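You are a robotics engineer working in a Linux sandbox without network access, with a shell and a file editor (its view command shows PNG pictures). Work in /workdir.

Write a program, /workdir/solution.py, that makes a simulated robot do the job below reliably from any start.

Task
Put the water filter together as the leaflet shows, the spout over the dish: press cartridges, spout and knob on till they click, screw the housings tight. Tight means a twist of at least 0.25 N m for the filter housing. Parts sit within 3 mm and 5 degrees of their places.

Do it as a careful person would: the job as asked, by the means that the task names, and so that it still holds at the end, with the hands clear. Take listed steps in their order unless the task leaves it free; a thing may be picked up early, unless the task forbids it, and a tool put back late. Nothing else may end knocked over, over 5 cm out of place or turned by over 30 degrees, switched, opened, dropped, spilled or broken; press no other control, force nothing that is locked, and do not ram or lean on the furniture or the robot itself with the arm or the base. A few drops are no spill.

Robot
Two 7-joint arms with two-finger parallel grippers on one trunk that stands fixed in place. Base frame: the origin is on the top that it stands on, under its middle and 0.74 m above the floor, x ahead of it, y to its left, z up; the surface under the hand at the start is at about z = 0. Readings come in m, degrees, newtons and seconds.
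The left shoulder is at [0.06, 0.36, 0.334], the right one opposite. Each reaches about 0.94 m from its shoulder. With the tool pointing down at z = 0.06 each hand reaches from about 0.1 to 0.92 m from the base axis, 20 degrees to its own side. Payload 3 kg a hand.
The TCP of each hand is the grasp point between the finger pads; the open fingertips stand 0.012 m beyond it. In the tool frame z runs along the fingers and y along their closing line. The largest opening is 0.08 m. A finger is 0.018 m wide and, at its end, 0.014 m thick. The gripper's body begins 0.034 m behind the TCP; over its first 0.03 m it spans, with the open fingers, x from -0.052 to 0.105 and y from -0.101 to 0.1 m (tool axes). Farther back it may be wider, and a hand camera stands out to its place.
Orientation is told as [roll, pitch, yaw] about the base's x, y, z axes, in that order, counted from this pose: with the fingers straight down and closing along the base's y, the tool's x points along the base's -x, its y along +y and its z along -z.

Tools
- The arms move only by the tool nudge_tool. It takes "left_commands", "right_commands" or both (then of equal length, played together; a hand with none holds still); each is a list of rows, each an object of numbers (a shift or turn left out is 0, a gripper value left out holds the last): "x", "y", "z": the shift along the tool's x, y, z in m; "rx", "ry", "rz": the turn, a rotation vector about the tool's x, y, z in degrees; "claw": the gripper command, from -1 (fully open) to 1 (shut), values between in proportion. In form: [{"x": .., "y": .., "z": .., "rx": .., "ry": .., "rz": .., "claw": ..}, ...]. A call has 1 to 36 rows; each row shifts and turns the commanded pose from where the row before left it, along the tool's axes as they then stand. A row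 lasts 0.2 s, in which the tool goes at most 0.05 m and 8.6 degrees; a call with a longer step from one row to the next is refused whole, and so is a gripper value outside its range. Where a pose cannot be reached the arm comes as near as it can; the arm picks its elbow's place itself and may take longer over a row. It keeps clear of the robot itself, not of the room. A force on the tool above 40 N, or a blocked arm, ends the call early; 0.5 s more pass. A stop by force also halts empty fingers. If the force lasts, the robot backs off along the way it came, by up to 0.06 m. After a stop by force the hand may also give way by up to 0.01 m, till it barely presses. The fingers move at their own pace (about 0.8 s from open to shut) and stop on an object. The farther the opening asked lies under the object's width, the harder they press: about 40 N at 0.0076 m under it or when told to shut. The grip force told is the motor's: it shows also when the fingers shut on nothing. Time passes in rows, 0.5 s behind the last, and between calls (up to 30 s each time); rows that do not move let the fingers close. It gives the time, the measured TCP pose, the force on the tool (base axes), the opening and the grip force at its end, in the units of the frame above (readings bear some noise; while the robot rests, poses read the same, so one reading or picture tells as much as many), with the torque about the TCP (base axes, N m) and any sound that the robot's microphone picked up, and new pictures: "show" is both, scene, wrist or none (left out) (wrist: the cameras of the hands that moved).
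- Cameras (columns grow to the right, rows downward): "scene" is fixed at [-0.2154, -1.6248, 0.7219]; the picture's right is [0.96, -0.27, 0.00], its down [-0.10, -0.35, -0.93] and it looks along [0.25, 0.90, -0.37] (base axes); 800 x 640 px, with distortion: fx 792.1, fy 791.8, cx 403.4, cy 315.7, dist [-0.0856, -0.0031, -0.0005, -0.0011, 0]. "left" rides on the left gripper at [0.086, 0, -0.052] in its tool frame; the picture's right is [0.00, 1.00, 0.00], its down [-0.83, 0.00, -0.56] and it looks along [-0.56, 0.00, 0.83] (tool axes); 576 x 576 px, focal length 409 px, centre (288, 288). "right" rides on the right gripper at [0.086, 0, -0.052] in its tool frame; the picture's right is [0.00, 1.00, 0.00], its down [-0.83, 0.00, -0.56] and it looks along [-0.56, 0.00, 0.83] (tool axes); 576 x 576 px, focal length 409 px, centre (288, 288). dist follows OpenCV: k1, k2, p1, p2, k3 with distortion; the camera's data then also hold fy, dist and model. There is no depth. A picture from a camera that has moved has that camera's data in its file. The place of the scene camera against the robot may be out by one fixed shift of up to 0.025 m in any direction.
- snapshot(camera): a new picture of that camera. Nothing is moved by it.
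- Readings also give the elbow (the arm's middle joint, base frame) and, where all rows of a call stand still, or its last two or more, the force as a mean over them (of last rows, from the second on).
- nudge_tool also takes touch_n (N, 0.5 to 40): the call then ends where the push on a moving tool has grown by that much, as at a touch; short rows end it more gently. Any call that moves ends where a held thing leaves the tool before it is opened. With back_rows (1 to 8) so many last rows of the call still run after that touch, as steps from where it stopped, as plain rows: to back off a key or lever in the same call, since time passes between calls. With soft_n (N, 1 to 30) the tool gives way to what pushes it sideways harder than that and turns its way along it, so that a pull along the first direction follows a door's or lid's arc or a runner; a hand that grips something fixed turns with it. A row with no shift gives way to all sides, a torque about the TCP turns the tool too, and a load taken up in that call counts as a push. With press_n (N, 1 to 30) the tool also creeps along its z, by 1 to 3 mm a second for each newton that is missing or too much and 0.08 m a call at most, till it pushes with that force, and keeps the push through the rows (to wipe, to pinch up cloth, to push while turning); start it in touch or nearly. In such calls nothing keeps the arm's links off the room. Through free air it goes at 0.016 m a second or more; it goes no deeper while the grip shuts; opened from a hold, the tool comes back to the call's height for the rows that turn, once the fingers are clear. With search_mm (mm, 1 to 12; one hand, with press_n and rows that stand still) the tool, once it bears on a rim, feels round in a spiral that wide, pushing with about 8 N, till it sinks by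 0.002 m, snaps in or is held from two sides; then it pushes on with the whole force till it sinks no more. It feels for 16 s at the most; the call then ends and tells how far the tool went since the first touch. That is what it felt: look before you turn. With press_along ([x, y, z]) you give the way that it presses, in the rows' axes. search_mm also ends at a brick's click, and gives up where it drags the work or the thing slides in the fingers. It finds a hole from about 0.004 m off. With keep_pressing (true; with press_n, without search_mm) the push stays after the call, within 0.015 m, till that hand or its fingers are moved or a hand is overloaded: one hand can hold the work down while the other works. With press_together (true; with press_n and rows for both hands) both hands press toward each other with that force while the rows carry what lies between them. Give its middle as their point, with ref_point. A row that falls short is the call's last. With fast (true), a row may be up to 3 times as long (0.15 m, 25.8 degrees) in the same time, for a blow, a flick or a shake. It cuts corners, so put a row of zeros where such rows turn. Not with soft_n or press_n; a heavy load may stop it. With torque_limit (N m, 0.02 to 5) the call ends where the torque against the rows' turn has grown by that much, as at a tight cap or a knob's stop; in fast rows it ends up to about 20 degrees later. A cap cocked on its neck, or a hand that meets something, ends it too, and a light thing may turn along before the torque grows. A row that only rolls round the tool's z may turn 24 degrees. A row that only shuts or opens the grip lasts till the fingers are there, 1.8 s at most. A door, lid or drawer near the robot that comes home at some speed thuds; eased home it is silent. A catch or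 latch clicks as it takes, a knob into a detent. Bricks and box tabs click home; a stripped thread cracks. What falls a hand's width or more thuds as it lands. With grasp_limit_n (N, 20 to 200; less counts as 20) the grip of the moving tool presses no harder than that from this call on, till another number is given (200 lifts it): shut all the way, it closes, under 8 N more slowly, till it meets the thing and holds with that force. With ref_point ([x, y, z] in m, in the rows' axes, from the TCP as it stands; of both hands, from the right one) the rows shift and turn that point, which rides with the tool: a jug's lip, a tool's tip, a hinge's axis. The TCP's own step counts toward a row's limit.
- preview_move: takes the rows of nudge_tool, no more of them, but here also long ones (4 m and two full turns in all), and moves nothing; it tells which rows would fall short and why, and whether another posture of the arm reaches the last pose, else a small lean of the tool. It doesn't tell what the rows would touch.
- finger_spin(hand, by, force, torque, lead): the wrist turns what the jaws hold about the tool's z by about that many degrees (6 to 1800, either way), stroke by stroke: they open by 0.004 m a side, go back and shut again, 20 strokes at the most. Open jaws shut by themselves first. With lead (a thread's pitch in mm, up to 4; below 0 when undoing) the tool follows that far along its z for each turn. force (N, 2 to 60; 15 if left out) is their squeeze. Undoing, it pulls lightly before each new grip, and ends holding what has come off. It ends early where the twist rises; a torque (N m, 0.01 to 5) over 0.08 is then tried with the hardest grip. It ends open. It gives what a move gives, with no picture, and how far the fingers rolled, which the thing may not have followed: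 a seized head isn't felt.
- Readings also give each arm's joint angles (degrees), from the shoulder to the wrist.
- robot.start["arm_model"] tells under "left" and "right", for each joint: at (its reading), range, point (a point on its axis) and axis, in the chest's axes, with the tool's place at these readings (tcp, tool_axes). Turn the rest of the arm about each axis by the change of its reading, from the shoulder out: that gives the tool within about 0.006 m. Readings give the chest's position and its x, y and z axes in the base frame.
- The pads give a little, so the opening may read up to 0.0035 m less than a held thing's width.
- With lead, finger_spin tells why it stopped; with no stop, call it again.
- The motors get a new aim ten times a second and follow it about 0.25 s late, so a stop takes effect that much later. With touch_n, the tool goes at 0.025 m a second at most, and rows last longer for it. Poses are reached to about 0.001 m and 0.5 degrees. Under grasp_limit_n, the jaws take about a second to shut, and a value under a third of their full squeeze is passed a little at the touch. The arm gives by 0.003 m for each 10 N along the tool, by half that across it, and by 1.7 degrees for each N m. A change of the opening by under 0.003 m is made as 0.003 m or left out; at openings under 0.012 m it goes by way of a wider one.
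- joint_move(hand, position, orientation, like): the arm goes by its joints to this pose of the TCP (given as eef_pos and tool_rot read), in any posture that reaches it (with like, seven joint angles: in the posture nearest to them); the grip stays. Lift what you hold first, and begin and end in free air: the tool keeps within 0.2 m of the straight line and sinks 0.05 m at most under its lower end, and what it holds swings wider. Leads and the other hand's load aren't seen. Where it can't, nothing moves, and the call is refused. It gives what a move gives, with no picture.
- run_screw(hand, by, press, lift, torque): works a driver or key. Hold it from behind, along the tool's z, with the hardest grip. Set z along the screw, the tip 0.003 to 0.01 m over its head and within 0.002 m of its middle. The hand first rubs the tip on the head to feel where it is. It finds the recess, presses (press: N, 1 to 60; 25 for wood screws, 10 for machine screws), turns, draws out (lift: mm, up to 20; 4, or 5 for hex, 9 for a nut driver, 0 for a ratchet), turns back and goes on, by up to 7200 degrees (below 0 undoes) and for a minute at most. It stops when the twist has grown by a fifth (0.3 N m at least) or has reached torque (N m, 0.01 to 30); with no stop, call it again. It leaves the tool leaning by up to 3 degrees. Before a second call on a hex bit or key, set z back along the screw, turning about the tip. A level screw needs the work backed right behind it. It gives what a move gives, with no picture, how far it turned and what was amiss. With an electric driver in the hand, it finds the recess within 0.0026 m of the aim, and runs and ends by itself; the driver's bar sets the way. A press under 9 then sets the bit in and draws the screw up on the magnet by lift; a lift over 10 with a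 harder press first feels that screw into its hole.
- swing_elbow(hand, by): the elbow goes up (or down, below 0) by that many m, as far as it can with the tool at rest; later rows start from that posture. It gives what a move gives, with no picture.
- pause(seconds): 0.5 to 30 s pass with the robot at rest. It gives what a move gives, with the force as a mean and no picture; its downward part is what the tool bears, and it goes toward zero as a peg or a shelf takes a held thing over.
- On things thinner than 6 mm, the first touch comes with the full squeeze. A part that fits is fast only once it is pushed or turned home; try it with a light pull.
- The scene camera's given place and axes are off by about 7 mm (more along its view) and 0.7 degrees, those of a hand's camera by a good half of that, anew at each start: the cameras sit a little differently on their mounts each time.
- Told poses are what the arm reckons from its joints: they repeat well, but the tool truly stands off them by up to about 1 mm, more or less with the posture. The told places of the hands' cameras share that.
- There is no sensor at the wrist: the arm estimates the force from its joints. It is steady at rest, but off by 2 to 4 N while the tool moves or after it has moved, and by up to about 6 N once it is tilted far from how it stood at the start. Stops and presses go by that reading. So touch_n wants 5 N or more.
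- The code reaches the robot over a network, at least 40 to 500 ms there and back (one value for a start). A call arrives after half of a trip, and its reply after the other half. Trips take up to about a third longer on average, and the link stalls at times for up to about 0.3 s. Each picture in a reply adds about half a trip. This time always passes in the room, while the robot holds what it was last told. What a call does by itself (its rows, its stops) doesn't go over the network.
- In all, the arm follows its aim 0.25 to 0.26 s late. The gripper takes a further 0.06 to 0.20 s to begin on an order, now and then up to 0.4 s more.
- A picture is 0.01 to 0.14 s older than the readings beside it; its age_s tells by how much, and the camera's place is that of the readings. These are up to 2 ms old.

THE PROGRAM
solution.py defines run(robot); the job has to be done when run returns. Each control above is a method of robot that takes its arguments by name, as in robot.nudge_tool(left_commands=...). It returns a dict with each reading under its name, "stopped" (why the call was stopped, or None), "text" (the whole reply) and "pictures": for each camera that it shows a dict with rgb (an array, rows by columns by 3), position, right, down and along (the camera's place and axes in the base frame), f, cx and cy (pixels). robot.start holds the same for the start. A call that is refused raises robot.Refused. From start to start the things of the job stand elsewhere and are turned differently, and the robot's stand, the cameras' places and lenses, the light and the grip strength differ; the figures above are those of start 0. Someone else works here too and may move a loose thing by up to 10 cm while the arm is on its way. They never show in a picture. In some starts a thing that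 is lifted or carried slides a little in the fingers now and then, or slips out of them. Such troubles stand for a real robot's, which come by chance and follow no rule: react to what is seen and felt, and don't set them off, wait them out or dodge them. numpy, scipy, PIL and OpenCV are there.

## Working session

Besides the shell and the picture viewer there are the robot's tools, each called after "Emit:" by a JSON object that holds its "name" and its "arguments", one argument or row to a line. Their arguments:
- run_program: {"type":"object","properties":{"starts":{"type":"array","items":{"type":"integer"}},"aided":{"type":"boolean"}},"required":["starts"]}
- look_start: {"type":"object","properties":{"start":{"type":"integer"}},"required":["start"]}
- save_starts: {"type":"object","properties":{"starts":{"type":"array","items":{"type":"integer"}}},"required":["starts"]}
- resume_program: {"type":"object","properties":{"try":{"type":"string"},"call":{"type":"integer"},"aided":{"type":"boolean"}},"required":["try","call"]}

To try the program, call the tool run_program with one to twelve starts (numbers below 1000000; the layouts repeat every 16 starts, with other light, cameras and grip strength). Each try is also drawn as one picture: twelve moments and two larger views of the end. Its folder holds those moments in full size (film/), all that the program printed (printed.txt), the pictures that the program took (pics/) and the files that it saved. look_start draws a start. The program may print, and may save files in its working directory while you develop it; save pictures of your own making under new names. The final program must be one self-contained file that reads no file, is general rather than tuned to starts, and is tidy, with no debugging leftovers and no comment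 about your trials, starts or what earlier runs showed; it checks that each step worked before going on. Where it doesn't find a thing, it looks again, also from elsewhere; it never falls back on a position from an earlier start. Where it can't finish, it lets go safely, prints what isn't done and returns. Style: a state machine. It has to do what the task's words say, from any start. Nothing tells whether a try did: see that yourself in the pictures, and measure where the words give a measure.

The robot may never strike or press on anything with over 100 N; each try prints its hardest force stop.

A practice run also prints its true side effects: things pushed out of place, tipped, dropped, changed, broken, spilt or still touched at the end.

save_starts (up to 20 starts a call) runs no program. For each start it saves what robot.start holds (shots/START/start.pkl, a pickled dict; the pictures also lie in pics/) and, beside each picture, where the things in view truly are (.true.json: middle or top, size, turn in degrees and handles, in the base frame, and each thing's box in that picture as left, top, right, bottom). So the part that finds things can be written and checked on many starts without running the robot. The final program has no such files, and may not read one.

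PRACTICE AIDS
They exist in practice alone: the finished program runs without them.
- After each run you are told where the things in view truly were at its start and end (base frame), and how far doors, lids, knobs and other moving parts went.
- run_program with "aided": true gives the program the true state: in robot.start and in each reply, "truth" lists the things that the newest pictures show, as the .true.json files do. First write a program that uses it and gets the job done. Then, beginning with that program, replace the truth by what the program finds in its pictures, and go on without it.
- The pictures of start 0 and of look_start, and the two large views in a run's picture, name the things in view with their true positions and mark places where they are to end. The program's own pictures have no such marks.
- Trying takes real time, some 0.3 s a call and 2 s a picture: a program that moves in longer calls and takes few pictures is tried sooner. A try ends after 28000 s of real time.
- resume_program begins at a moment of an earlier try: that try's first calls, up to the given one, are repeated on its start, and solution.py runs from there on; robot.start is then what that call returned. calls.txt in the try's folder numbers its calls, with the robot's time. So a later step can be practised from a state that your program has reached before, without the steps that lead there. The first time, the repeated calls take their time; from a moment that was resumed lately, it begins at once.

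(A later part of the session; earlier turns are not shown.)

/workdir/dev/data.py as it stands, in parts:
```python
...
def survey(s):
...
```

```bash
cd /workdir; cat src/40_vision.py src/45_shapes.py src/50_finding.py
```

```text
# ---------------------------------------------------------------------------
# Pictures, and fitting the outlines of known shapes to their edges.
# ---------------------------------------------------------------------------
GREY = (1 / 3, 1 / 3, 1 / 3)


class Camera:
    """A hand's camera; error is its true pose as seen from its told one."""

    MOUNT = make_pose([0.086, 0, -0.052], np.array([[0, 1, 0], [-0.8264, 0, -0.563], [-0.563, 0, 0.8264]]).T)

    def __init__(self):
        self.error = np.eye(4)
        self.calibrated = False


class View:
    """One picture of a hand's camera."""

    def __init__(self, picture, camera, tool, width):
        axes = np.array([picture["right"], picture["down"], picture["along"]]).T
        self.told = make_pose(picture["position"], Rotation.from_matrix(axes).as_matrix())
        self.camera, self.tool = camera, tool
        self.focal, self.centre = picture["f"], np.array([picture["cx"], picture["cy"]]) - 0.5
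        self.rgb = np.asarray(picture["rgb"], np.uint8)
        self.size = np.array(self.rgb.shape[1::-1])
        self.fingers = [finger.placed(tool) for finger in fingers(width)]

    @property
    def pose(self):
        return self.told @ self.camera.error

    def project(self, points):
        local = carry(invert(self.pose), points)
        return local[..., :2] / np.maximum(local[..., 2:], 1e-3) * self.focal + self.centre

    def shows(self, points, solids):
        """Which points lie in the picture with nothing in front of them."""
        pixels, eye = self.project(points), origin(self.pose)
        shown = ((pixels > 3) & (pixels < self.size - 4)).all(-1)
        low, high = np.minimum(points.min(0), eye), np.maximum(points.max(0), eye)
        for solid in solids:
            if (solid.low < high).all() and (solid.high > low).all():
                shown &= ~solid.hides(eye, points)
        return shown & (sample(self.finger_mask, pixels) < 0.5)

    def paint(self, solids, margin=0):
        """A mask of the pixels that the solids cover."""
        mask = np.zeros(self.rgb.shape[:2], np.uint8)
        for solid in solids:
            if (carry(invert(self.pose), solid.corners)[:, 2] > 0.005).any():
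                corners = np.clip(self.project(solid.corners), -3e4, 3e4)
                cv2.fillConvexPoly(mask, cv2.convexHull(np.round(corners).astype(np.int32)), 1)
        return cv2.dilate(mask, np.ones((2 * margin + 1,) * 2, np.uint8))

    @property
    def finger_mask(self):
        return self.paint(self.fingers, 15 if self.camera.calibrated else 35)

    @cached_property
    def balanced(self):
        """The picture with the colour cast taken out, judged by its nearly grey pixels."""
        rgb = self.rgb.astype(np.float32)
        pixels = rgb[::6, ::6].reshape(-1, 3) + 1
        grey = pixels[(pixels.min(1) > 0.72 * pixels.max(1)) & (pixels.max(1) < 245) & (pixels.min(1) > 25)]
        cast = np.median(grey / grey.mean(1, keepdims=True), 0) if len(grey) > 50 else np.ones(3)
        return cv2.GaussianBlur(rgb / cast.astype(np.float32), (0, 0), 0.7)

    def channel(self, mix):
        return self.balanced @ np.float32(mix)


def sample(image, pixels):
    return map_coordinates(image, [pixels[..., 1], pixels[..., 0]], order=1, mode="nearest", output=np.float32)


def trace(corners, spacing, closed=True):
    """Points and directions along a polygon."""
    corners = np.asarray(corners, float)
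    corners = np.vstack([corners, corners[:1]]) if closed else corners
    sides = np.diff(corners, axis=0)
    ends = np.concatenate([[0], np.cumsum(length(sides))])
    count = max(4, round(ends[-1] / spacing))
    marks = (np.arange(count) + 0.5) * ends[-1] / count
    index = np.searchsorted(ends, marks) - 1
    return corners[index] + unit(sides)[index] * (marks - ends[index])[:, None], unit(sides)[index]


def joined(traces):
    return tuple(np.vstack(column) for column in zip(*traces))


@dataclass
class Edges:
    """Where the edges of a picture lie against the expected outline."""
    points: np.ndarray
    pulls: np.ndarray
    offsets: np.ndarray
    found: np.ndarray

    def rows(self, frame):
        """How the offsets depend on a small motion of the points, given in the frame's axes."""
        pulls = self.pulls @ frame[:3, :3]
        return np.hstack([pulls, np.cross(carry(invert(frame), self.points), pulls)])

    def weights(self, reach):
        return self.found / (1 + (self.offsets / max(0.6, reach / 4)) ** 2)


def visible_outline(view, shape, pose, solids):
    """The outline's points in view, their pixels and their outward directions in the picture."""
    points, directions = shape.outline(view, pose)
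    shown = view.shows(points, solids)
    points, directions = points[shown], directions[shown]
    pixels = view.project(points)
    return points, pixels, unit(view.project(points + 1e-4 * directions) - pixels)[:, ::-1] * [1, -1]


def best_slip(view, shape, pose, reach):
    """The shift of the picture that lays the most edges on the shape's outline."""
    _, pixels, normals = visible_outline(view, shape, pose, [])
    smooth = cv2.GaussianBlur(view.channel(GREY), (0, 0), 1.0)
    slopes = np.pad(np.stack(np.gradient(smooth)[::-1], -1), [(reach, reach), (reach, reach), (0, 0)])
    votes = np.zeros((2 * reach + 1,) * 2)
    for (column, row), normal in zip(np.round(pixels).astype(int), normals):
        votes += np.minimum(np.abs(slopes[row:row + len(votes), column:column + len(votes)] @ normal), 12)
    return np.array(np.unravel_index(votes.argmax(), votes.shape))[::-1] - reach


def find_edges(view, shape, pose, solids, reach, slip=(0, 0)):
    """Searches across the shape's outline, up to reach pixels to either side."""
    points, pixels, normals = visible_outline(view, shape, pose, solids)
    steps = np.arange(-reach - 1.5, reach + 1.6, 0.5)
    along = normals[:, ::-1] * [1, -1]
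    across = pixels[:, None] + slip + normals[:, None] * steps[:, None]
    image = view.channel(shape.mix)
    profiles = sum(sample(image, across + side * along[:, None]) for side in (-1.5, 0, 1.5)) / 3
    fall, steps = profiles[:, :-4] - profiles[:, 4:], steps[2:-2]
    fall = fall if shape.signed else np.abs(fall)
    best = (fall * (1 - 0.4 * (steps / steps[-1]) ** 2)).argmax(1)
    peak = fall[np.arange(len(best)), best]
    shares = np.maximum(fall - 0.7 * peak[:, None], 0) * (np.abs(steps - steps[best, None]) < 1.6)
    offsets = (shares * steps).sum(1) / (shares.sum(1) + 1e-9) + normals @ slip
    found = np.clip(peak / shape.contrast - 0.5, 0, 1) * (best > 0) * (best < len(steps) - 1)
    pulls = np.stack([((view.project(points + 1e-5 * axis) - pixels) * normals).sum(1) / 1e-5
                      for axis in np.eye(3)], -1)
    return Edges(points, pulls, offsets, found)


def fit(shape, pose, views, solids, freedom, frame=None, search=0.006):
    """Moves the shape onto its edges in the views.

    Freedom tells how far it may shift (m) and turn (rad) along the axes of the frame.
    Returns the pose and the share of the outline in view that is borne out by edges.
    """
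    frame = shift(*carry(pose, shape.middle[None])[0]) if frame is None else frame
    motion, stiffness = np.zeros(6), np.diag(1 / np.square(freedom))
    for share in (1, 0.7, 0.5, 0.3, 0.2, 0.1, 0.1):
        now = frame @ small_motion(motion) @ invert(frame) @ pose
        matrix, pull, borne, total = stiffness.copy(), -stiffness @ motion, 0, 0
        for view in views:
            scale = view.focal / length(origin(now) - origin(view.pose))
            reach = max(2.0, share * search * scale)
            edges = find_edges(view, shape, now, solids, reach)
            rows, weights = edges.rows(frame), edges.weights(reach) / 4
            matrix += rows.T @ (rows * weights[:, None])
            pull += rows.T @ (edges.offsets * weights)
            borne += (edges.found * (np.abs(edges.offsets) < max(1.2, 0.0006 * scale))).sum()
            total += len(edges.points)
        motion += np.linalg.solve(matrix, pull)
    return frame @ small_motion(motion) @ invert(frame) @ pose, borne / max(total, 20)
# ---------------------------------------------------------------------------
# The things on the table.
# ---------------------------------------------------------------------------
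DECK = 0.030
NECKS = [(0.008, y) for y in (0.140, 0.055, -0.030)]
LABELS = [(-0.041, y) for _, y in NECKS]
RECESS, SPOUT_POST, KNOB_POST = (-0.021, -0.102), (0.034, -0.102), (0.020, -0.158)
NECK_TOP = 0.0525


def rectangle(x, y, z, half_x, half_y):
    return [(x + i * half_x, y + j * half_y, z) for i, j in ((-1, -1), (1, -1), (1, 1), (-1, 1))]


class Fixture:
    """A shape whose outline is a fixed set of lines."""
    mix, signed, contrast = GREY, False, 10

    def __init__(self, cue, solids, lines, inside, outside):
        self.cue, self.solids, self.lines = cue, solids, joined(lines)
        self.inside, self.outside = np.array(inside), np.array(outside)
        self.middle = self.lines[0].mean(0)

    def probes(self, lie):
        return self.inside, self.outside

    def outline(self, view, pose):
        return carry(pose, self.lines[0]), self.lines[1] @ pose[:3, :3].T


BASE = Fixture(
    "white",
    [box((-0.058, 0.058), (-0.185, 0.185), (0, DECK)), box((-0.013, 0.013), (-0.208, 0.208), (0, 0.007)),
     post(*SPOUT_POST, DECK, 0.0503, 0.006), post(*KNOB_POST, DECK, 0.044, 0.005)]
    + [post(*neck, DECK, NECK_TOP, 0.0235) for neck in NECKS],
    [trace(rectangle(0, 0, DECK, 0.058, 0.185), 0.008), trace(circle(*RECESS, DECK, 0.0293, 72), 0.006)]
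    + [trace(rectangle(*label, DECK, 0.0097, 0.025), 0.006) for label in LABELS]
    + [trace(circle(*neck, NECK_TOP, 0.020, 72), 0.005) for neck in NECKS],
    trace(rectangle(0, 0, DECK, 0.05, 0.177), 0.03)[0], trace(rectangle(0, 0, DECK, 0.07, 0.2), 0.03)[0])
# ---------------------------------------------------------------------------
# Finding things.
# ---------------------------------------------------------------------------
def ramp(value, low, high):
    return np.clip((value - low) / (high - low), 0, 1)


def brightness(view, hidden):
    """How much brighter each pixel is than the table round it, as a logarithm."""
    grey = view.channel(GREY)
    table = np.where(hidden, np.median(grey[~hidden]) if not hidden.all() else 128, grey)
    small = cv2.resize(np.clip(table, 0, 255).astype(np.uint8), None, fx=0.125, fy=0.125, interpolation=cv2.INTER_AREA)
    window = 2 * int(np.clip(0.012 * view.focal / origin(view.pose)[2], 8, 30)) + 1
    around = cv2.medianBlur(np.pad(small, window, "reflect"), window)[window:-window, window:-window]
    return np.log((grey + 8) / (cv2.resize(around.astype(np.float32), grey.shape[::-1]) + 8))


def cue_map(view, cue, hidden):
    """How much each pixel looks like a thing of the given look, from 0 to 1."""
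    red, green, blue = np.moveaxis(view.balanced / (view.channel(GREY)[..., None] + 10), -1, 0)
    tint = np.maximum(np.maximum(red, green), blue) - np.minimum(np.minimum(red, green), blue)
    if cue == "red":
        return ramp(red - np.maximum(green, blue), 0.3, 0.6)
    if cue == "green":
        return ramp(green - np.maximum(red, blue), 0.12, 0.3)
    if cue == "blue":
        return ramp(blue - red, 0.25, 0.45) * ramp(blue - green, 0.05, 0.15)
    if cue == "wood":
        return ramp(green - blue, 0.12, 0.25) * ramp(red - green, 0.6, 0.45) * ramp(red - green, 0, 0.1)
    plain = ramp(tint, 0.4, 0.25)
    if cue == "white":
        return ramp(brightness(view, hidden), 0.15, 0.35) * plain
    if cue == "black":
        return ramp(brightness(view, hidden), -0.2, -0.5) * plain
    grey, scale = np.log(view.channel(GREY) + 15), view.focal / origin(view.pose)[2]
    ripple = np.abs(grey - cv2.GaussianBlur(grey, (0, 0), 0.0025 * scale))
    return ramp(cv2.GaussianBlur(ripple, (0, 0), 0.0015 * scale), 0.025, 0.09) * plain


class Search:
    """Looks for shapes over a part of the table, leaving out the pixels of solids that are known."""

    def __init__(self, views, solids, low, high, cell=0.003):
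        self.views, self.cell = views, cell
        self.xs, self.ys = (np.arange(a, b, cell, dtype=np.float32) for a, b in zip(low, high))
        self.hidden = [(view.paint(solids, 3) | view.finger_mask) > 0 for view in views]
        self.cues, self.layers = {}, {}

    def cue(self, name):
        if name not in self.cues:
            self.cues[name] = [cue_map(view, name, hidden).astype(np.float32)
                               for view, hidden in zip(self.views, self.hidden)]
        return self.cues[name]

    def layer(self, name, height):
        """A map of the level plane at that height: how well the views agree that the look is there."""
        if (name, height) not in self.layers:
            total = 0
            plane = np.array([[0, self.cell, self.xs[0]], [self.cell, 0, self.ys[0]], [0, 0, height], [0, 0, 1]])
            for view, image, hidden in zip(self.views, self.cue(name), self.hidden):
                lens = np.array([[view.focal, 0, view.centre[0]], [0, view.focal, view.centre[1]], [0, 0, 1]])
                warp = lens @ invert(view.pose)[:3] @ plane
                pair = cv2.warpPerspective(np.dstack([image * ~hidden, ~hidden]), warp, (len(self.ys), len(self.xs)),
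                                           flags=cv2.INTER_LINEAR | cv2.WARP_INVERSE_MAP)
                depth = warp[2, 0] * np.arange(len(self.ys)) + warp[2, 1] * np.arange(len(self.xs))[:, None] + warp[2, 2]
                total = total + pair * (depth > 0.03)[..., None]
            self.layers[name, height] = np.pad(total[..., 0] / (total[..., 1] + 0.1), self.border)
        return self.layers[name, height]

    @property
    def border(self):
        return int(0.36 / self.cell)

    def guesses(self, shape, lie, headings, count):
        """The best places for the shape lying this way, as (score, pose)."""
        inside, outside = shape.probes(lie)
        weights = np.repeat(np.float32([1 / len(inside), -1 / len(outside)]), [len(inside), len(outside)])
        points = np.vstack([inside, outside])
        layers = [self.layer(shape.cue, round(z / 0.008) * 0.008) for z in points[:, 2]]
        best = np.full((len(self.xs), len(self.ys)), -1, np.float32)
        best_heading = np.zeros_like(best)
        for heading in headings:
            score = np.zeros_like(best)
            cells = np.round(carry(turn(2, heading), points)[:, :2] / self.cell).astype(int) + self.border
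            for layer, (i, j), weight in zip(layers, cells, weights):
                score += weight * layer[i:i + len(self.xs), j:j + len(self.ys)]
            best_heading[score > best] = heading
            best = np.maximum(best, score)
        found = []
        for _ in range(count):
            i, j = np.unravel_index(best.argmax(), best.shape)
            found.append((float(best[i, j]), shift(float(self.xs[i]), float(self.ys[j])) @ turn(2, best_heading[i, j]) @ lie))
            cv2.circle(best, (int(j), int(i)), int(0.025 / self.cell), -1, -1)
        return found


def calibrate(views, base, solids):
    """Fits the base's pose and the cameras' errors to the base's edges. Returns the pose and the share borne out."""
    cameras = list({view.camera: None for view in views})
    rough = not all(camera.calibrated for camera in cameras)
    freedom = np.array([0.1, 0.1, 1e-5, 1e-5, 1e-5, 0.3] + ([0.005] * 3 + [0.01] * 3) * len(cameras))
    motion, start = np.zeros(len(freedom)), base
    for k, camera in enumerate(cameras, 1):
        motion[6 * k:6 * k + 6] = [*origin(camera.error), *turn_between(np.eye(4), camera.error)]
    for reach in (40, 40, 12, 5, 3, 2, 2) if rough else (10, 6, 4, 3, 2, 2):
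        matrix = np.diag(1 / freedom ** 2)
        pull, borne, total = -matrix @ motion, 0, 0
        blockers = solids + [solid.placed(base) for solid in BASE.solids]
        for view in views:
            slip = best_slip(view, BASE, base, reach) if reach > 10 else np.zeros(2)
            edges = find_edges(view, BASE, base, blockers, 4 if reach > 10 else reach, slip)
            if len(edges.points) < (110 if reach > 10 else 40):
                continue
            k = cameras.index(view.camera) + 1
            rows = np.zeros((len(edges.points), len(motion)))
            rows[:, :6], rows[:, 6 * k:6 * k + 6] = edges.rows(base), -edges.rows(view.pose)
            weights = edges.weights(reach) / (4 if reach <= 10 else 100)
            matrix += rows.T @ (rows * weights[:, None])
            pull += rows.T @ (edges.offsets * weights)
            borne, total = borne + (edges.found * (np.abs(edges.offsets) < 1.2)).sum(), total + len(edges.points)
        motion += np.linalg.solve(matrix, pull)
        base = start @ small_motion(motion[:6])
        for k, camera in enumerate(cameras, 1):
            camera.error = small_motion(motion[6 * k:6 * k + 6])
    for camera in cameras:
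        camera.calibrated = True
    return base, borne / max(total, 100)
```

```bash
cd /workdir; cat dev/lib.py dev/data.py dev/survey0.py dev/mont.py; ls runs | tail -30
```

```text
import sys,glob,os
sys.path.insert(0,'/workdir/dev')
from data import *
for f in sorted(glob.glob('/workdir/src/*.py')): exec(compile(open(f).read(),f,'exec'))
def tool_of(st,h): return make_pose(st[h+'_eef_pos'],Rotation.from_euler('xyz',st[h+'_tool_rot'],degrees=True).as_matrix())@TOOL_DOWN
def views_of(shots,cams=None):
    cams=cams or {'left':Camera(),'right':Camera()}; out=[]
    for sh in shots:
        h,p=next(iter(sh['pictures'].items())); v=View(p,cams[h],tool_of(sh['state'],h),sh['state'][h+'_width']); v.hand=h; out.append(v)
    return out,cams
def crop(v,c,half,scale,pts=(),cols=((0,0,255),(0,255,255),(0,255,0),(255,0,255))):
    u=v.project(np.array([c],float))[0]; M=np.array([[-scale,0,(u[0]+half)*scale],[0,-scale,(u[1]+half)*scale]])
    im=cv2.warpAffine(v.rgb[...,::-1].copy(),M,(int(2*half*scale),)*2,flags=cv2.INTER_CUBIC)
    for P,col in zip(pts,cols):
        if len(P):
            for q in v.project(P)@M[:,:2].T+M[:,2]:
                if np.abs(q).max()<1e4: cv2.circle(im,tuple(np.round(q*16).astype(int)),10,col,-1,cv2.LINE_AA,4)
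    return im
def tile(ims,cols,out='/workdir/v/a.png'):
    H=max(a.shape[0] for a in ims);W=max(a.shape[1] for a in ims); o=np.zeros((H*((len(ims)+cols-1)//cols),W*cols,3),np.uint8)
    for i,a in enumerate(ims):
        if a.ndim==2: a=cv2.cvtColor(np.clip(a*255,0,255).astype(np.uint8),cv2.COLOR_GRAY2BGR)
        o[i//cols*H:i//cols*H+a.shape[0],i%cols*W:i%cols*W+a.shape[1]]=a
    cv2.imwrite(out,o)
import pickle,glob,numpy as np
np.set_printoptions(precision=4,suppress=True,linewidth=190)
def survey(s):
    d=glob.glob(f'/workdir/runs/01[567]_start{s}')[0]
    shots=pickle.load(open(d+'/shots.pkl','rb')); start=pickle.load(open(d+'/start.pkl','rb'))
    truth=[]
    for sh in shots+[start]:
        T=sh['truth']; T=T['things'] if isinstance(T,dict) else T
        for t in T:
            if not any(t['name']==u['name'] and np.linalg.norm(np.subtract(t['centre'],u['centre']))<0.01 for u in truth): truth.append(t)
    return shots,start,truth
import pickle, time
CAM=make_pose([0.086,0,-0.052],np.array([[0,1,0],[-0.8264,0,-0.563],[-0.563,0,0.8264]]).T)
def campose(at,yaw,lean):
    R=(turn(2,yaw)@turn(1,34.3-lean)@TOOL_DOWN)[:3,:3]
    return make_pose(np.array(at)-R@CAM[:3,3],R)
def run(robot):
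    S={'last':robot.start}; shots=[]
    K={h:Chain(robot.start['arm_model'][h],np.array(robot.start['chest position'])) for h in('left','right')}
    def pose(h): return make_pose(S['last'][h+'_eef_pos'],Rotation.from_euler('xyz',S['last'][h+'_tool_rot'],degrees=True).as_matrix())@TOOL_DOWN
    def post(h): return K[h].posture(np.array(S['last'][h+'_joint angles']))
    def go(h,T,show=None):
        a=pose(h); P=line(a,T,0.045,8); pred=K[h].follow(post(h),P)[-1]; rows=[]
        for b in P:
            d=(invert(a)@b)[:3,3]; w=np.degrees(turn_between(a,b)); a=b
            rows.append(dict(zip(('x','y','z','rx','ry','rz'),map(float,[*d,*w]))))
        S['last']=r=robot.nudge_tool(**{h+'_commands':rows},**({'show':show} if show else {}))
        print(h,'rows',len(rows),'dq',np.degrees(post(h)-pred).round(1),'q',np.degrees(post(h)).round(),'err',((pose(h)-T)[:3,3]*1000).round(1),r['stopped'],'REACH' if 'out of reach' in r['text'] else '')
        return r
    for h in K: go(h,moved(pose(h),[0,0,0.46-pose(h)[2,3]]))
    park=lambda s: shift(0.25,s*0.72,0.46)@turn(2,s*50)@TOOL_DOWN
    go('right',park(-1))
    for h,s in(('left',1),('right',-1)):
        for x,y,z,yaw,lean in((0.30,0.62,0.50,40,-8),(0.45,0.36,0.52,0,0),(0.38,0.22,0.50,-10,-18),(0.27,0.08,0.48,-60,0),(0.42,0.06,0.52,-90,0),(0.38,-0.10,0.50,-20,0),(0.40,0.0,0.50,40,0)):
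            r=go(h,campose((x,s*y,z),s*yaw,lean)); p=robot.snapshot(camera=h); p['state']=r; shots.append(p)
        go(h,moved(campose((0.45,s*0.36,0.52),0,0),[0,0,0])); go(h,park(s))
    pickle.dump(shots,open('shots.pkl','wb'))
    pickle.dump(robot.start,open('start.pkl','wb'))
import sys,cv2,numpy as np
def mont(files,out,cols=2,scale=1.0,rot=True):
    ims=[]
    for f in files:
        a=cv2.imread(f) if isinstance(f,str) else f
        if rot and a.shape[0]==a.shape[1]: a=a[::-1,::-1]
        a=cv2.resize(np.ascontiguousarray(a),None,fx=scale,fy=scale,interpolation=cv2.INTER_CUBIC if scale>1 else cv2.INTER_AREA)
        if isinstance(f,str): cv2.putText(a,f.split('/')[-1][:-4],(4,14),0,0.45,(0,255,255),1)
        ims.append(a)
    H=max(a.shape[0] for a in ims);W=max(a.shape[1] for a in ims)
    rows=(len(ims)+cols-1)//cols
    o=np.zeros((H*rows,W*cols,3),np.uint8)
    for i,a in enumerate(ims): o[i//cols*H:i//cols*H+a.shape[0],i%cols*W:i%cols*W+a.shape[1]]=a
    cv2.imwrite(out,o)
if __name__=='__main__':
    mont(sys.argv[4:],sys.argv[1],int(sys.argv[2]),float(sys.argv[3]))
002_start1
003_start2
004_start2
005_start2
006_start2
007_start2
008_start2
009_start2
010_start2
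011_start2
012_start2
013_start2
014_start2
015_start16
015_start17
016_start18
016_start19
016_start20
016_start21
016_start22
016_start23
016_start24
017_start25
017_start26
017_start27
017_start28
017_start29
017_start30
017_start31
```

View /workdir/v/lay0.png

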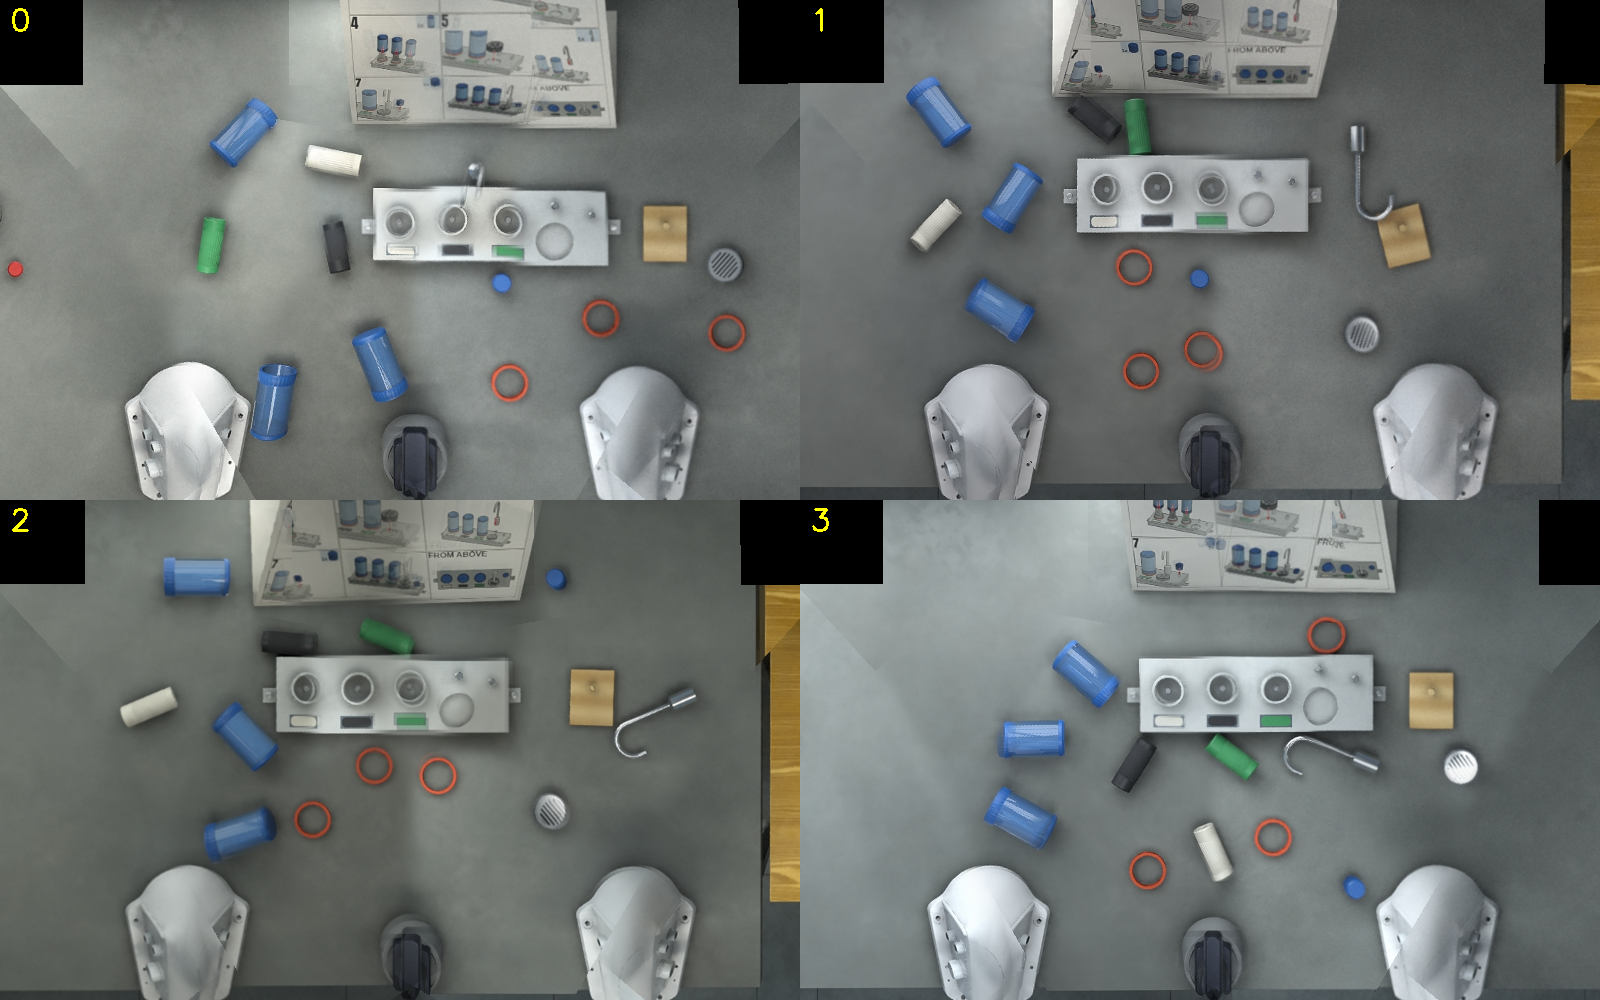

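View /workdir/start0/pics/000_scene.png

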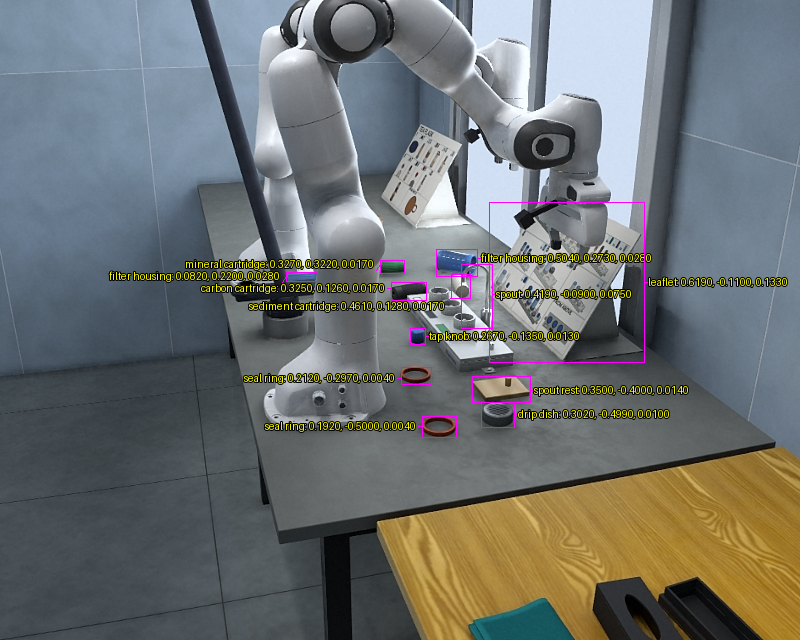

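```bash
cd /workdir; cat dev/base0.py | head -150; python3 - <<'E'
import sys; sys.path.insert(0,'dev')
from lib import *
shots,start,truth=survey(16)
for t in truth: print(t)
E
```

```text
import numpy as np, time, pickle, os
from scipy.spatial.transform import Rotation as Rot
R0=np.diag([-1.,1,-1])
def rpy2R(r): return Rot.from_euler('xyz',r,degrees=True).as_matrix()@R0
def R2rpy(R): return Rot.from_matrix(R@R0).as_euler('xyz',degrees=True)
def ypR(yaw,pitch): return Rot.from_euler('yz',[pitch,yaw],degrees=True).as_matrix()@R0
CAMP=np.array([0.086,0,-0.052])
class Bot:
    def __init__(s,robot): s.r=robot; s.last=robot.start; s.shots=[]
    def pose(s,h): return np.array(s.last[h+'_eef_pos']),rpy2R(s.last[h+'_tool_rot'])
    def rows(s,h,p,R,step=0.045,ang=8.0,claw=None):
        p0,Ra=s.pose(h); rv=Rot.from_matrix(Ra.T@R).as_rotvec(); p=np.array(p,float)
        n=max(1,int(np.ceil(max(np.linalg.norm(p-p0)/step,np.degrees(np.linalg.norm(rv))/ang))))
        out=[]
        for i in range(n):
            Ri=Ra@Rot.from_rotvec(rv*i/n).as_matrix(); d=Ri.T@(p-p0)/n; w=np.degrees(rv)/n
            r=dict(x=d[0],y=d[1],z=d[2],rx=w[0],ry=w[1],rz=w[2])
            if claw is not None: r['claw']=claw
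            out.append({k:float(v) for k,v in r.items()})
        return out
    def go(s,h,p,R,step=0.045,ang=8.0,claw=None,**kw):
        rows=s.rows(h,p,R,step,ang,claw)
        for i in range(0,len(rows),36):
            s.last=s.r.nudge_tool(**{h+'_commands':rows[i:i+36]},**kw)
        p1,R1=s.pose(h)
        print(h,'go',np.round(p,4),'err mm',np.round((p1-p)*1000,1),'deg',np.round(np.degrees(Rot.from_matrix(R.T@R1).as_rotvec()),2),'stop',s.last['stopped'],'q',s.last[h+'_joint angles'],'F',s.last[h+'_force'],'t',s.last['clock'])
        return s.last
    def snap(s,c):
        r=s.r.snapshot(camera=c); r["state"]=s.last; s.shots.append(r); return r
    def look(s,h,tgt,dist,yaw,el,**kw):
        R=ypR(yaw,el); al=R@np.array([-0.563,0,0.8264])
        p=np.array(tgt)-al*dist-R@CAMP
        s.go(h,p,R,**kw); return s.snap(h)
    def save(s): pickle.dump(s.shots,open('shots.pkl','wb'))
import numpy as np
UP = np.array([0.0, 0.0, 1.0])
def turn(axis, angle):
    angle = np.asarray(angle, float)
    i, j = (axis + 1) % 3, (axis + 2) % 3
    m = np.zeros(angle.shape + (3, 3))
    m[..., axis, axis] = 1
    m[..., i, i] = m[..., j, j] = np.cos(angle)
    m[..., j, i] = np.sin(angle)
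    m[..., i, j] = -np.sin(angle)
    return m
def wrap(a): return (a+np.pi)%(2*np.pi)-np.pi
DH=[(0,0,0),(0,0,-90),(0,0.316,90),(0.0825,0,90),(-0.0825,0.384,-90),(0,0,90),(0.088,0,90)]
TOOL=0.207
class Kin:
    def __init__(s,model,chest):
        s.sh=np.array(model['point'][0])+chest
        m=np.sign(model['axis'][0][2])
        s.sign=np.array([m,1,m,-1,m,-1,m]); s.off=np.radians([0,0,0,0,0,180,0])
        r=s.q(np.array(model['range']).T); s.lo,s.hi=r.min(0),r.max(0)
        s.flip=turn(2,np.pi)
    def q(s,reading): return np.radians(reading)*s.sign+s.off
    def reading(s,q): return np.degrees((q-s.off)*s.sign)
    def frames(s,q):
        R=np.broadcast_to(np.eye(3),q.shape[:-1]+(3,3)); p=np.broadcast_to(s.sh,q.shape[:-1]+(3,)); Rs=[];ps=[]
        for i,(a,d,al) in enumerate(DH):
            p=p+R[...,0]*a; R=R@turn(0,np.radians(al))@turn(2,q[...,i]); p=p+R[...,2]*d
            Rs.append(R);ps.append(p)
        Rs.append(R@s.flip); ps.append(p+R[...,2]*TOOL)
        return np.stack(ps,-2),np.stack(Rs,-3)
    def ik(s,p,R,n=48):
        q7=np.linspace(s.lo[6],s.hi[6],n)
        R6=(R@s.flip)[...,None,:,:]@turn(2,-q7)@turn(0,-np.pi/2)
        v=s.sh-((p-TOOL*R[...,2])[...,None,:]-0.088*R6[...,0])
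        v6=np.einsum('...ji,...j->...i',R6,v)
        A,B=complex(-0.0825,-0.316),complex(-0.0825,0.384)
        with np.errstate(invalid='ignore'):
            q4=wrap(np.angle(A/B)+np.arccos((abs(A)**2+abs(B)**2-(v*v).sum(-1))/(2*abs(A*B))))
            v4=A*np.exp(-1j*q4)-B
            a5=np.arcsin(v6[...,2]/v4.real)
        out=[]
        for q5 in (a5,wrap(np.pi-a5)):
            q6=(np.arctan2(v4.imag,v4.real*np.cos(q5))-np.arctan2(v6[...,1],v6[...,0]))%(2*np.pi)
            h=turn(0,np.pi/2)
            R3=R6@np.swapaxes(h@turn(2,q4)@h.T@turn(2,q5)@h@turn(2,q6),-1,-2)
            for k in (1,-1):
                out.append(np.stack([np.arctan2(k*R3[...,1,2],k*R3[...,0,2]),k*np.arccos(np.clip(R3[...,2,2],-1,1)),np.arctan2(k*R3[...,2,1],-k*R3[...,2,0]),q4,q5,q6,q7+0*q4],-1))
        return np.concatenate(out,-2)
    def cost(s,q):
        u=(2*q-s.lo-s.hi)/(s.hi-s.lo)
        c=(u**2*np.array([1,.3,2,.2,1,.2,.3])).sum(-1)+(np.maximum(np.abs(u)-0.8,0)**2).sum(-1)*50
        return np.where((np.abs(u)<0.99).all(-1),c,np.inf)
    def best(s,p,R):
        Q=s.ik(np.array(p,float),R,200); c=s.cost(Q); i=np.argmin(c); return Q[i] if np.isfinite(c[i]) else None
class Bot2(Bot):
    def __init__(s,robot,model=None):
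        Bot.__init__(s,robot)
        model=robot.start.get('arm_model') or pickle.load(open('/workdir/shots/2/start.pkl','rb'))['arm_model']
        s.K={h:Kin(model[h],np.array([0,0,0.334])) for h in('left','right')}
    def jm(s,h,p,R):
        k=s.K[h]; q=k.best(p,R)
        if q is None: print('no ik',p); return None
        t0=s.last['clock']; w=time.time()
        try: s.last=s.r.joint_move(hand=h,position=[float(x) for x in p],orientation=[float(x) for x in R2rpy(R)],like=[float(x) for x in k.reading(q)])
        except s.r.Refused as e: print('refused',e); return None
        p1,R1=s.pose(h)
        print(h,'jm',np.round(p,3),'err',np.round((p1-p)*1000,1),np.round(np.degrees(Rot.from_matrix(R.T@R1).as_rotvec()),1),'dq',np.round(s.last[h+'_joint angles']-k.reading(q)),'dt %.1f wall %.1f'%(s.last['clock']-t0,time.time()-w),s.last['stopped'])
        return s.last
    def jlook(s,h,tgt,dist,yaw,el):
        R=ypR(yaw,el); al=R@np.array([-0.563,0,0.8264])
        p=np.array(tgt)-al*dist-R@CAMP
        if s.jm(h,p,R): return s.snap(h)
    def say(s,h,tag):
        r=s.last; extra=[l for l in r['text'].split('\n') if not any(l.startswith(k) for k in('left_','right_','chest','clock','left joints','right joints'))]
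        print('  ',tag,'t',r['clock'],'p',r[h+'_eef_pos'],r[h+'_tool_rot'],'w',r[h+'_width'],'gf',r[h+'_grasp_force'],'F',r[h+'_force'],'T',r[h+'_wrist_torque'],extra)
    def n(s,h,rows,tag='',**kw):
        s.last=s.r.nudge_tool(**{h+'_commands':[{k:float(v) for k,v in r.items()} for r in rows]},**kw); s.say(h,tag); return s.last
    def grip(s,h,w,**kw): return s.n(h,[dict(claw=1-w/0.04),{},{}],'grip %.4f'%w,**kw)
    def g(s,h,p,R,step=0.03,tag='',**kw): return s.n(h,s.rows(h,p,R,step),tag,**kw)
    def down(s,h,d,step=0.01,tag='',**kw):
        p,R=s.pose(h); return s.g(h,p-[0,0,d],R,step,tag,**kw)
def frame(z,x):
    z=np.array(z,float);z/=np.linalg.norm(z); x=np.array(x,float); x-=z*(x@z); x/=np.linalg.norm(x); return np.array([x,np.cross(z,x),z]).T
def hd(a): return np.array([np.cos(np.radians(a)),np.sin(np.radians(a)),0])
class Bot3(Bot2):
    cmd=None
    def pose(s,h):
        m=Bot2.pose(s,h)
        if s.cmd and s.cmd[0]==h and not s.last['stopped'] and np.linalg.norm(s.cmd[1]-m[0])<0.002: return s.cmd[1:]
        return m
    def g(s,h,p,R,step=0.03,tag='',**kw):
        r=Bot2.g(s,h,p,R,step,tag,**kw); s.cmd=(h,np.array(p,float),R); return r
    def jm(s,h,p,R):
        s.cmd=None; r=Bot2.jm(s,h,p,R); s.cmd=(h,np.array(p,float),R); return r
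    def call(s,h,name,**kw):
        s.cmd=None; s.last=getattr(s.r,name)(**kw); s.say(h,name)
def standup(b,h,c,yaw,L,r,th,at,nyaw):
    a=hd(yaw); U=np.array([0,0,1.]); t=np.radians(th)
    R=frame(-U*np.cos(t)-a*np.sin(t),-a); p=np.array([*c,r+0.002])+a*(L/2-0.016)
    b.jm(h,p+[0,0,0.15],R); b.grip(h,0.08); b.g(h,p-R[:,2]*0.05,R); b.snap(h); b.g(h,p,R,0.015,touch_n=8); b.grip(h,0); b.snap(h)
    b.g(h,p+[0,0,0.15],R)
    n=hd(nyaw); R=frame(n*np.cos(t)-U*np.sin(t),-U); p=np.array([*at,L-0.016])-n*0.002
    b.jm(h,p+[0,0,0.1],R); b.snap(h); b.g(h,p+[0,0,0.008],R); b.g(h,p-[0,0,0.005],R,0.002,touch_n=6); b.snap(h)
    b.grip(h,0.08); b.g(h,p-R[:,2]*0.08,R); b.snap(h); b.g(h,p-R[:,2]*0.08+[0,0,0.06],R)
{'name': 'seal ring', 'centre': [0.191, -0.5, 0.004], 'size': [0.059, 0.059, 0.008], 'yaw': -36.0, 'tilt': 0, 'foot_top_z': [0.0, 0.008]}
{'name': 'seal ring', 'centre': [0.212, -0.297, 0.004], 'size': [0.059, 0.059, 0.008], 'yaw': -8.0, 'tilt': 0, 'foot_top_z': [0.0, 0.008]}
{'name': 'drip dish', 'centre': [0.302, -0.499, 0.01], 'size': [0.056, 0.056, 0.02], 'yaw': -41.0, 'tilt': 0, 'foot_top_z': [0.0, 0.02]}
{'name': 'sediment cartridge', 'centre': [0.461, 0.128, 0.017], 'size': [0.034, 0.034, 0.085], 'yaw': -101.0, 'tilt': 90, 'foot_top_z': [0.0, 0.034]}
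{'name': 'filter housing', 'centre': [0.082, 0.22, 0.028], 'size': [0.056, 0.056, 0.098], 'yaw': -9.0, 'tilt': 90, 'foot_top_z': [0.0, 0.056]}
{'name': 'carbon cartridge', 'centre': [0.325, 0.126, 0.017], 'size': [0.034, 0.034, 0.085], 'yaw': 12.0, 'tilt': 90, 'foot_top_z': [0.0, 0.034]}
{'name': 'filter housing', 'centre': [0.142, 0.055, 0.028], 'size': [0.056, 0.056, 0.098], 'yaw': -158.0, 'tilt': 90, 'foot_top_z': [0.0, 0.056]}
{'name': 'mineral cartridge', 'centre': [0.327, 0.322, 0.017], 'size': [0.034, 0.034, 0.085], 'yaw': 171.0, 'tilt': 90, 'foot_top_z': [0.0, 0.034]}
{'name': 'filter housing', 'centre': [0.504, 0.273, 0.028], 'size': [0.056, 0.056, 0.098], 'yaw': -45.0, 'tilt': 90, 'foot_top_z': [0.0, 0.056]}
{'name': 'spout', 'centre': [0.419, -0.09, 0.075], 'size': [0.026, 0.073, 0.15], 'yaw': -102.0, 'tilt': 0, 'foot_top_z': [0.0, 0.15]}
{'name': 'tap knob', 'centre': [0.267, -0.135, 0.013], 'size': [0.029, 0.029, 0.026], 'yaw': 117.0, 'tilt': 0, 'foot_top_z': [0.0, 0.026]}
{'name': 'tea basket', 'centre': [0.25, 0.8, 0.031], 'size': [0.042, 0.042, 0.061], 'yaw': -90.0, 'tilt': 0, 'foot_top_z': [0.0, 0.061]}
{'name': 'seal ring', 'centre': [0.104, -0.149, 0.004], 'size': [0.059, 0.059, 0.008], 'yaw': -34.0, 'tilt': 0, 'foot_top_z': [0.0, 0.008]}
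{'name': 'leaflet', 'centre': [0.619, -0.11, 0.133], 'size': [0.42, 0.193, 0.265], 'yaw': -90.0, 'tilt': 0, 'foot_top_z': [0.0, 0.265]}
{'name': 'spout rest', 'centre': [0.35, -0.4, 0.014], 'size': [0.07, 0.09, 0.028], 'yaw': -90.0, 'tilt': 0, 'foot_top_z': [0.0, 0.028]}
```

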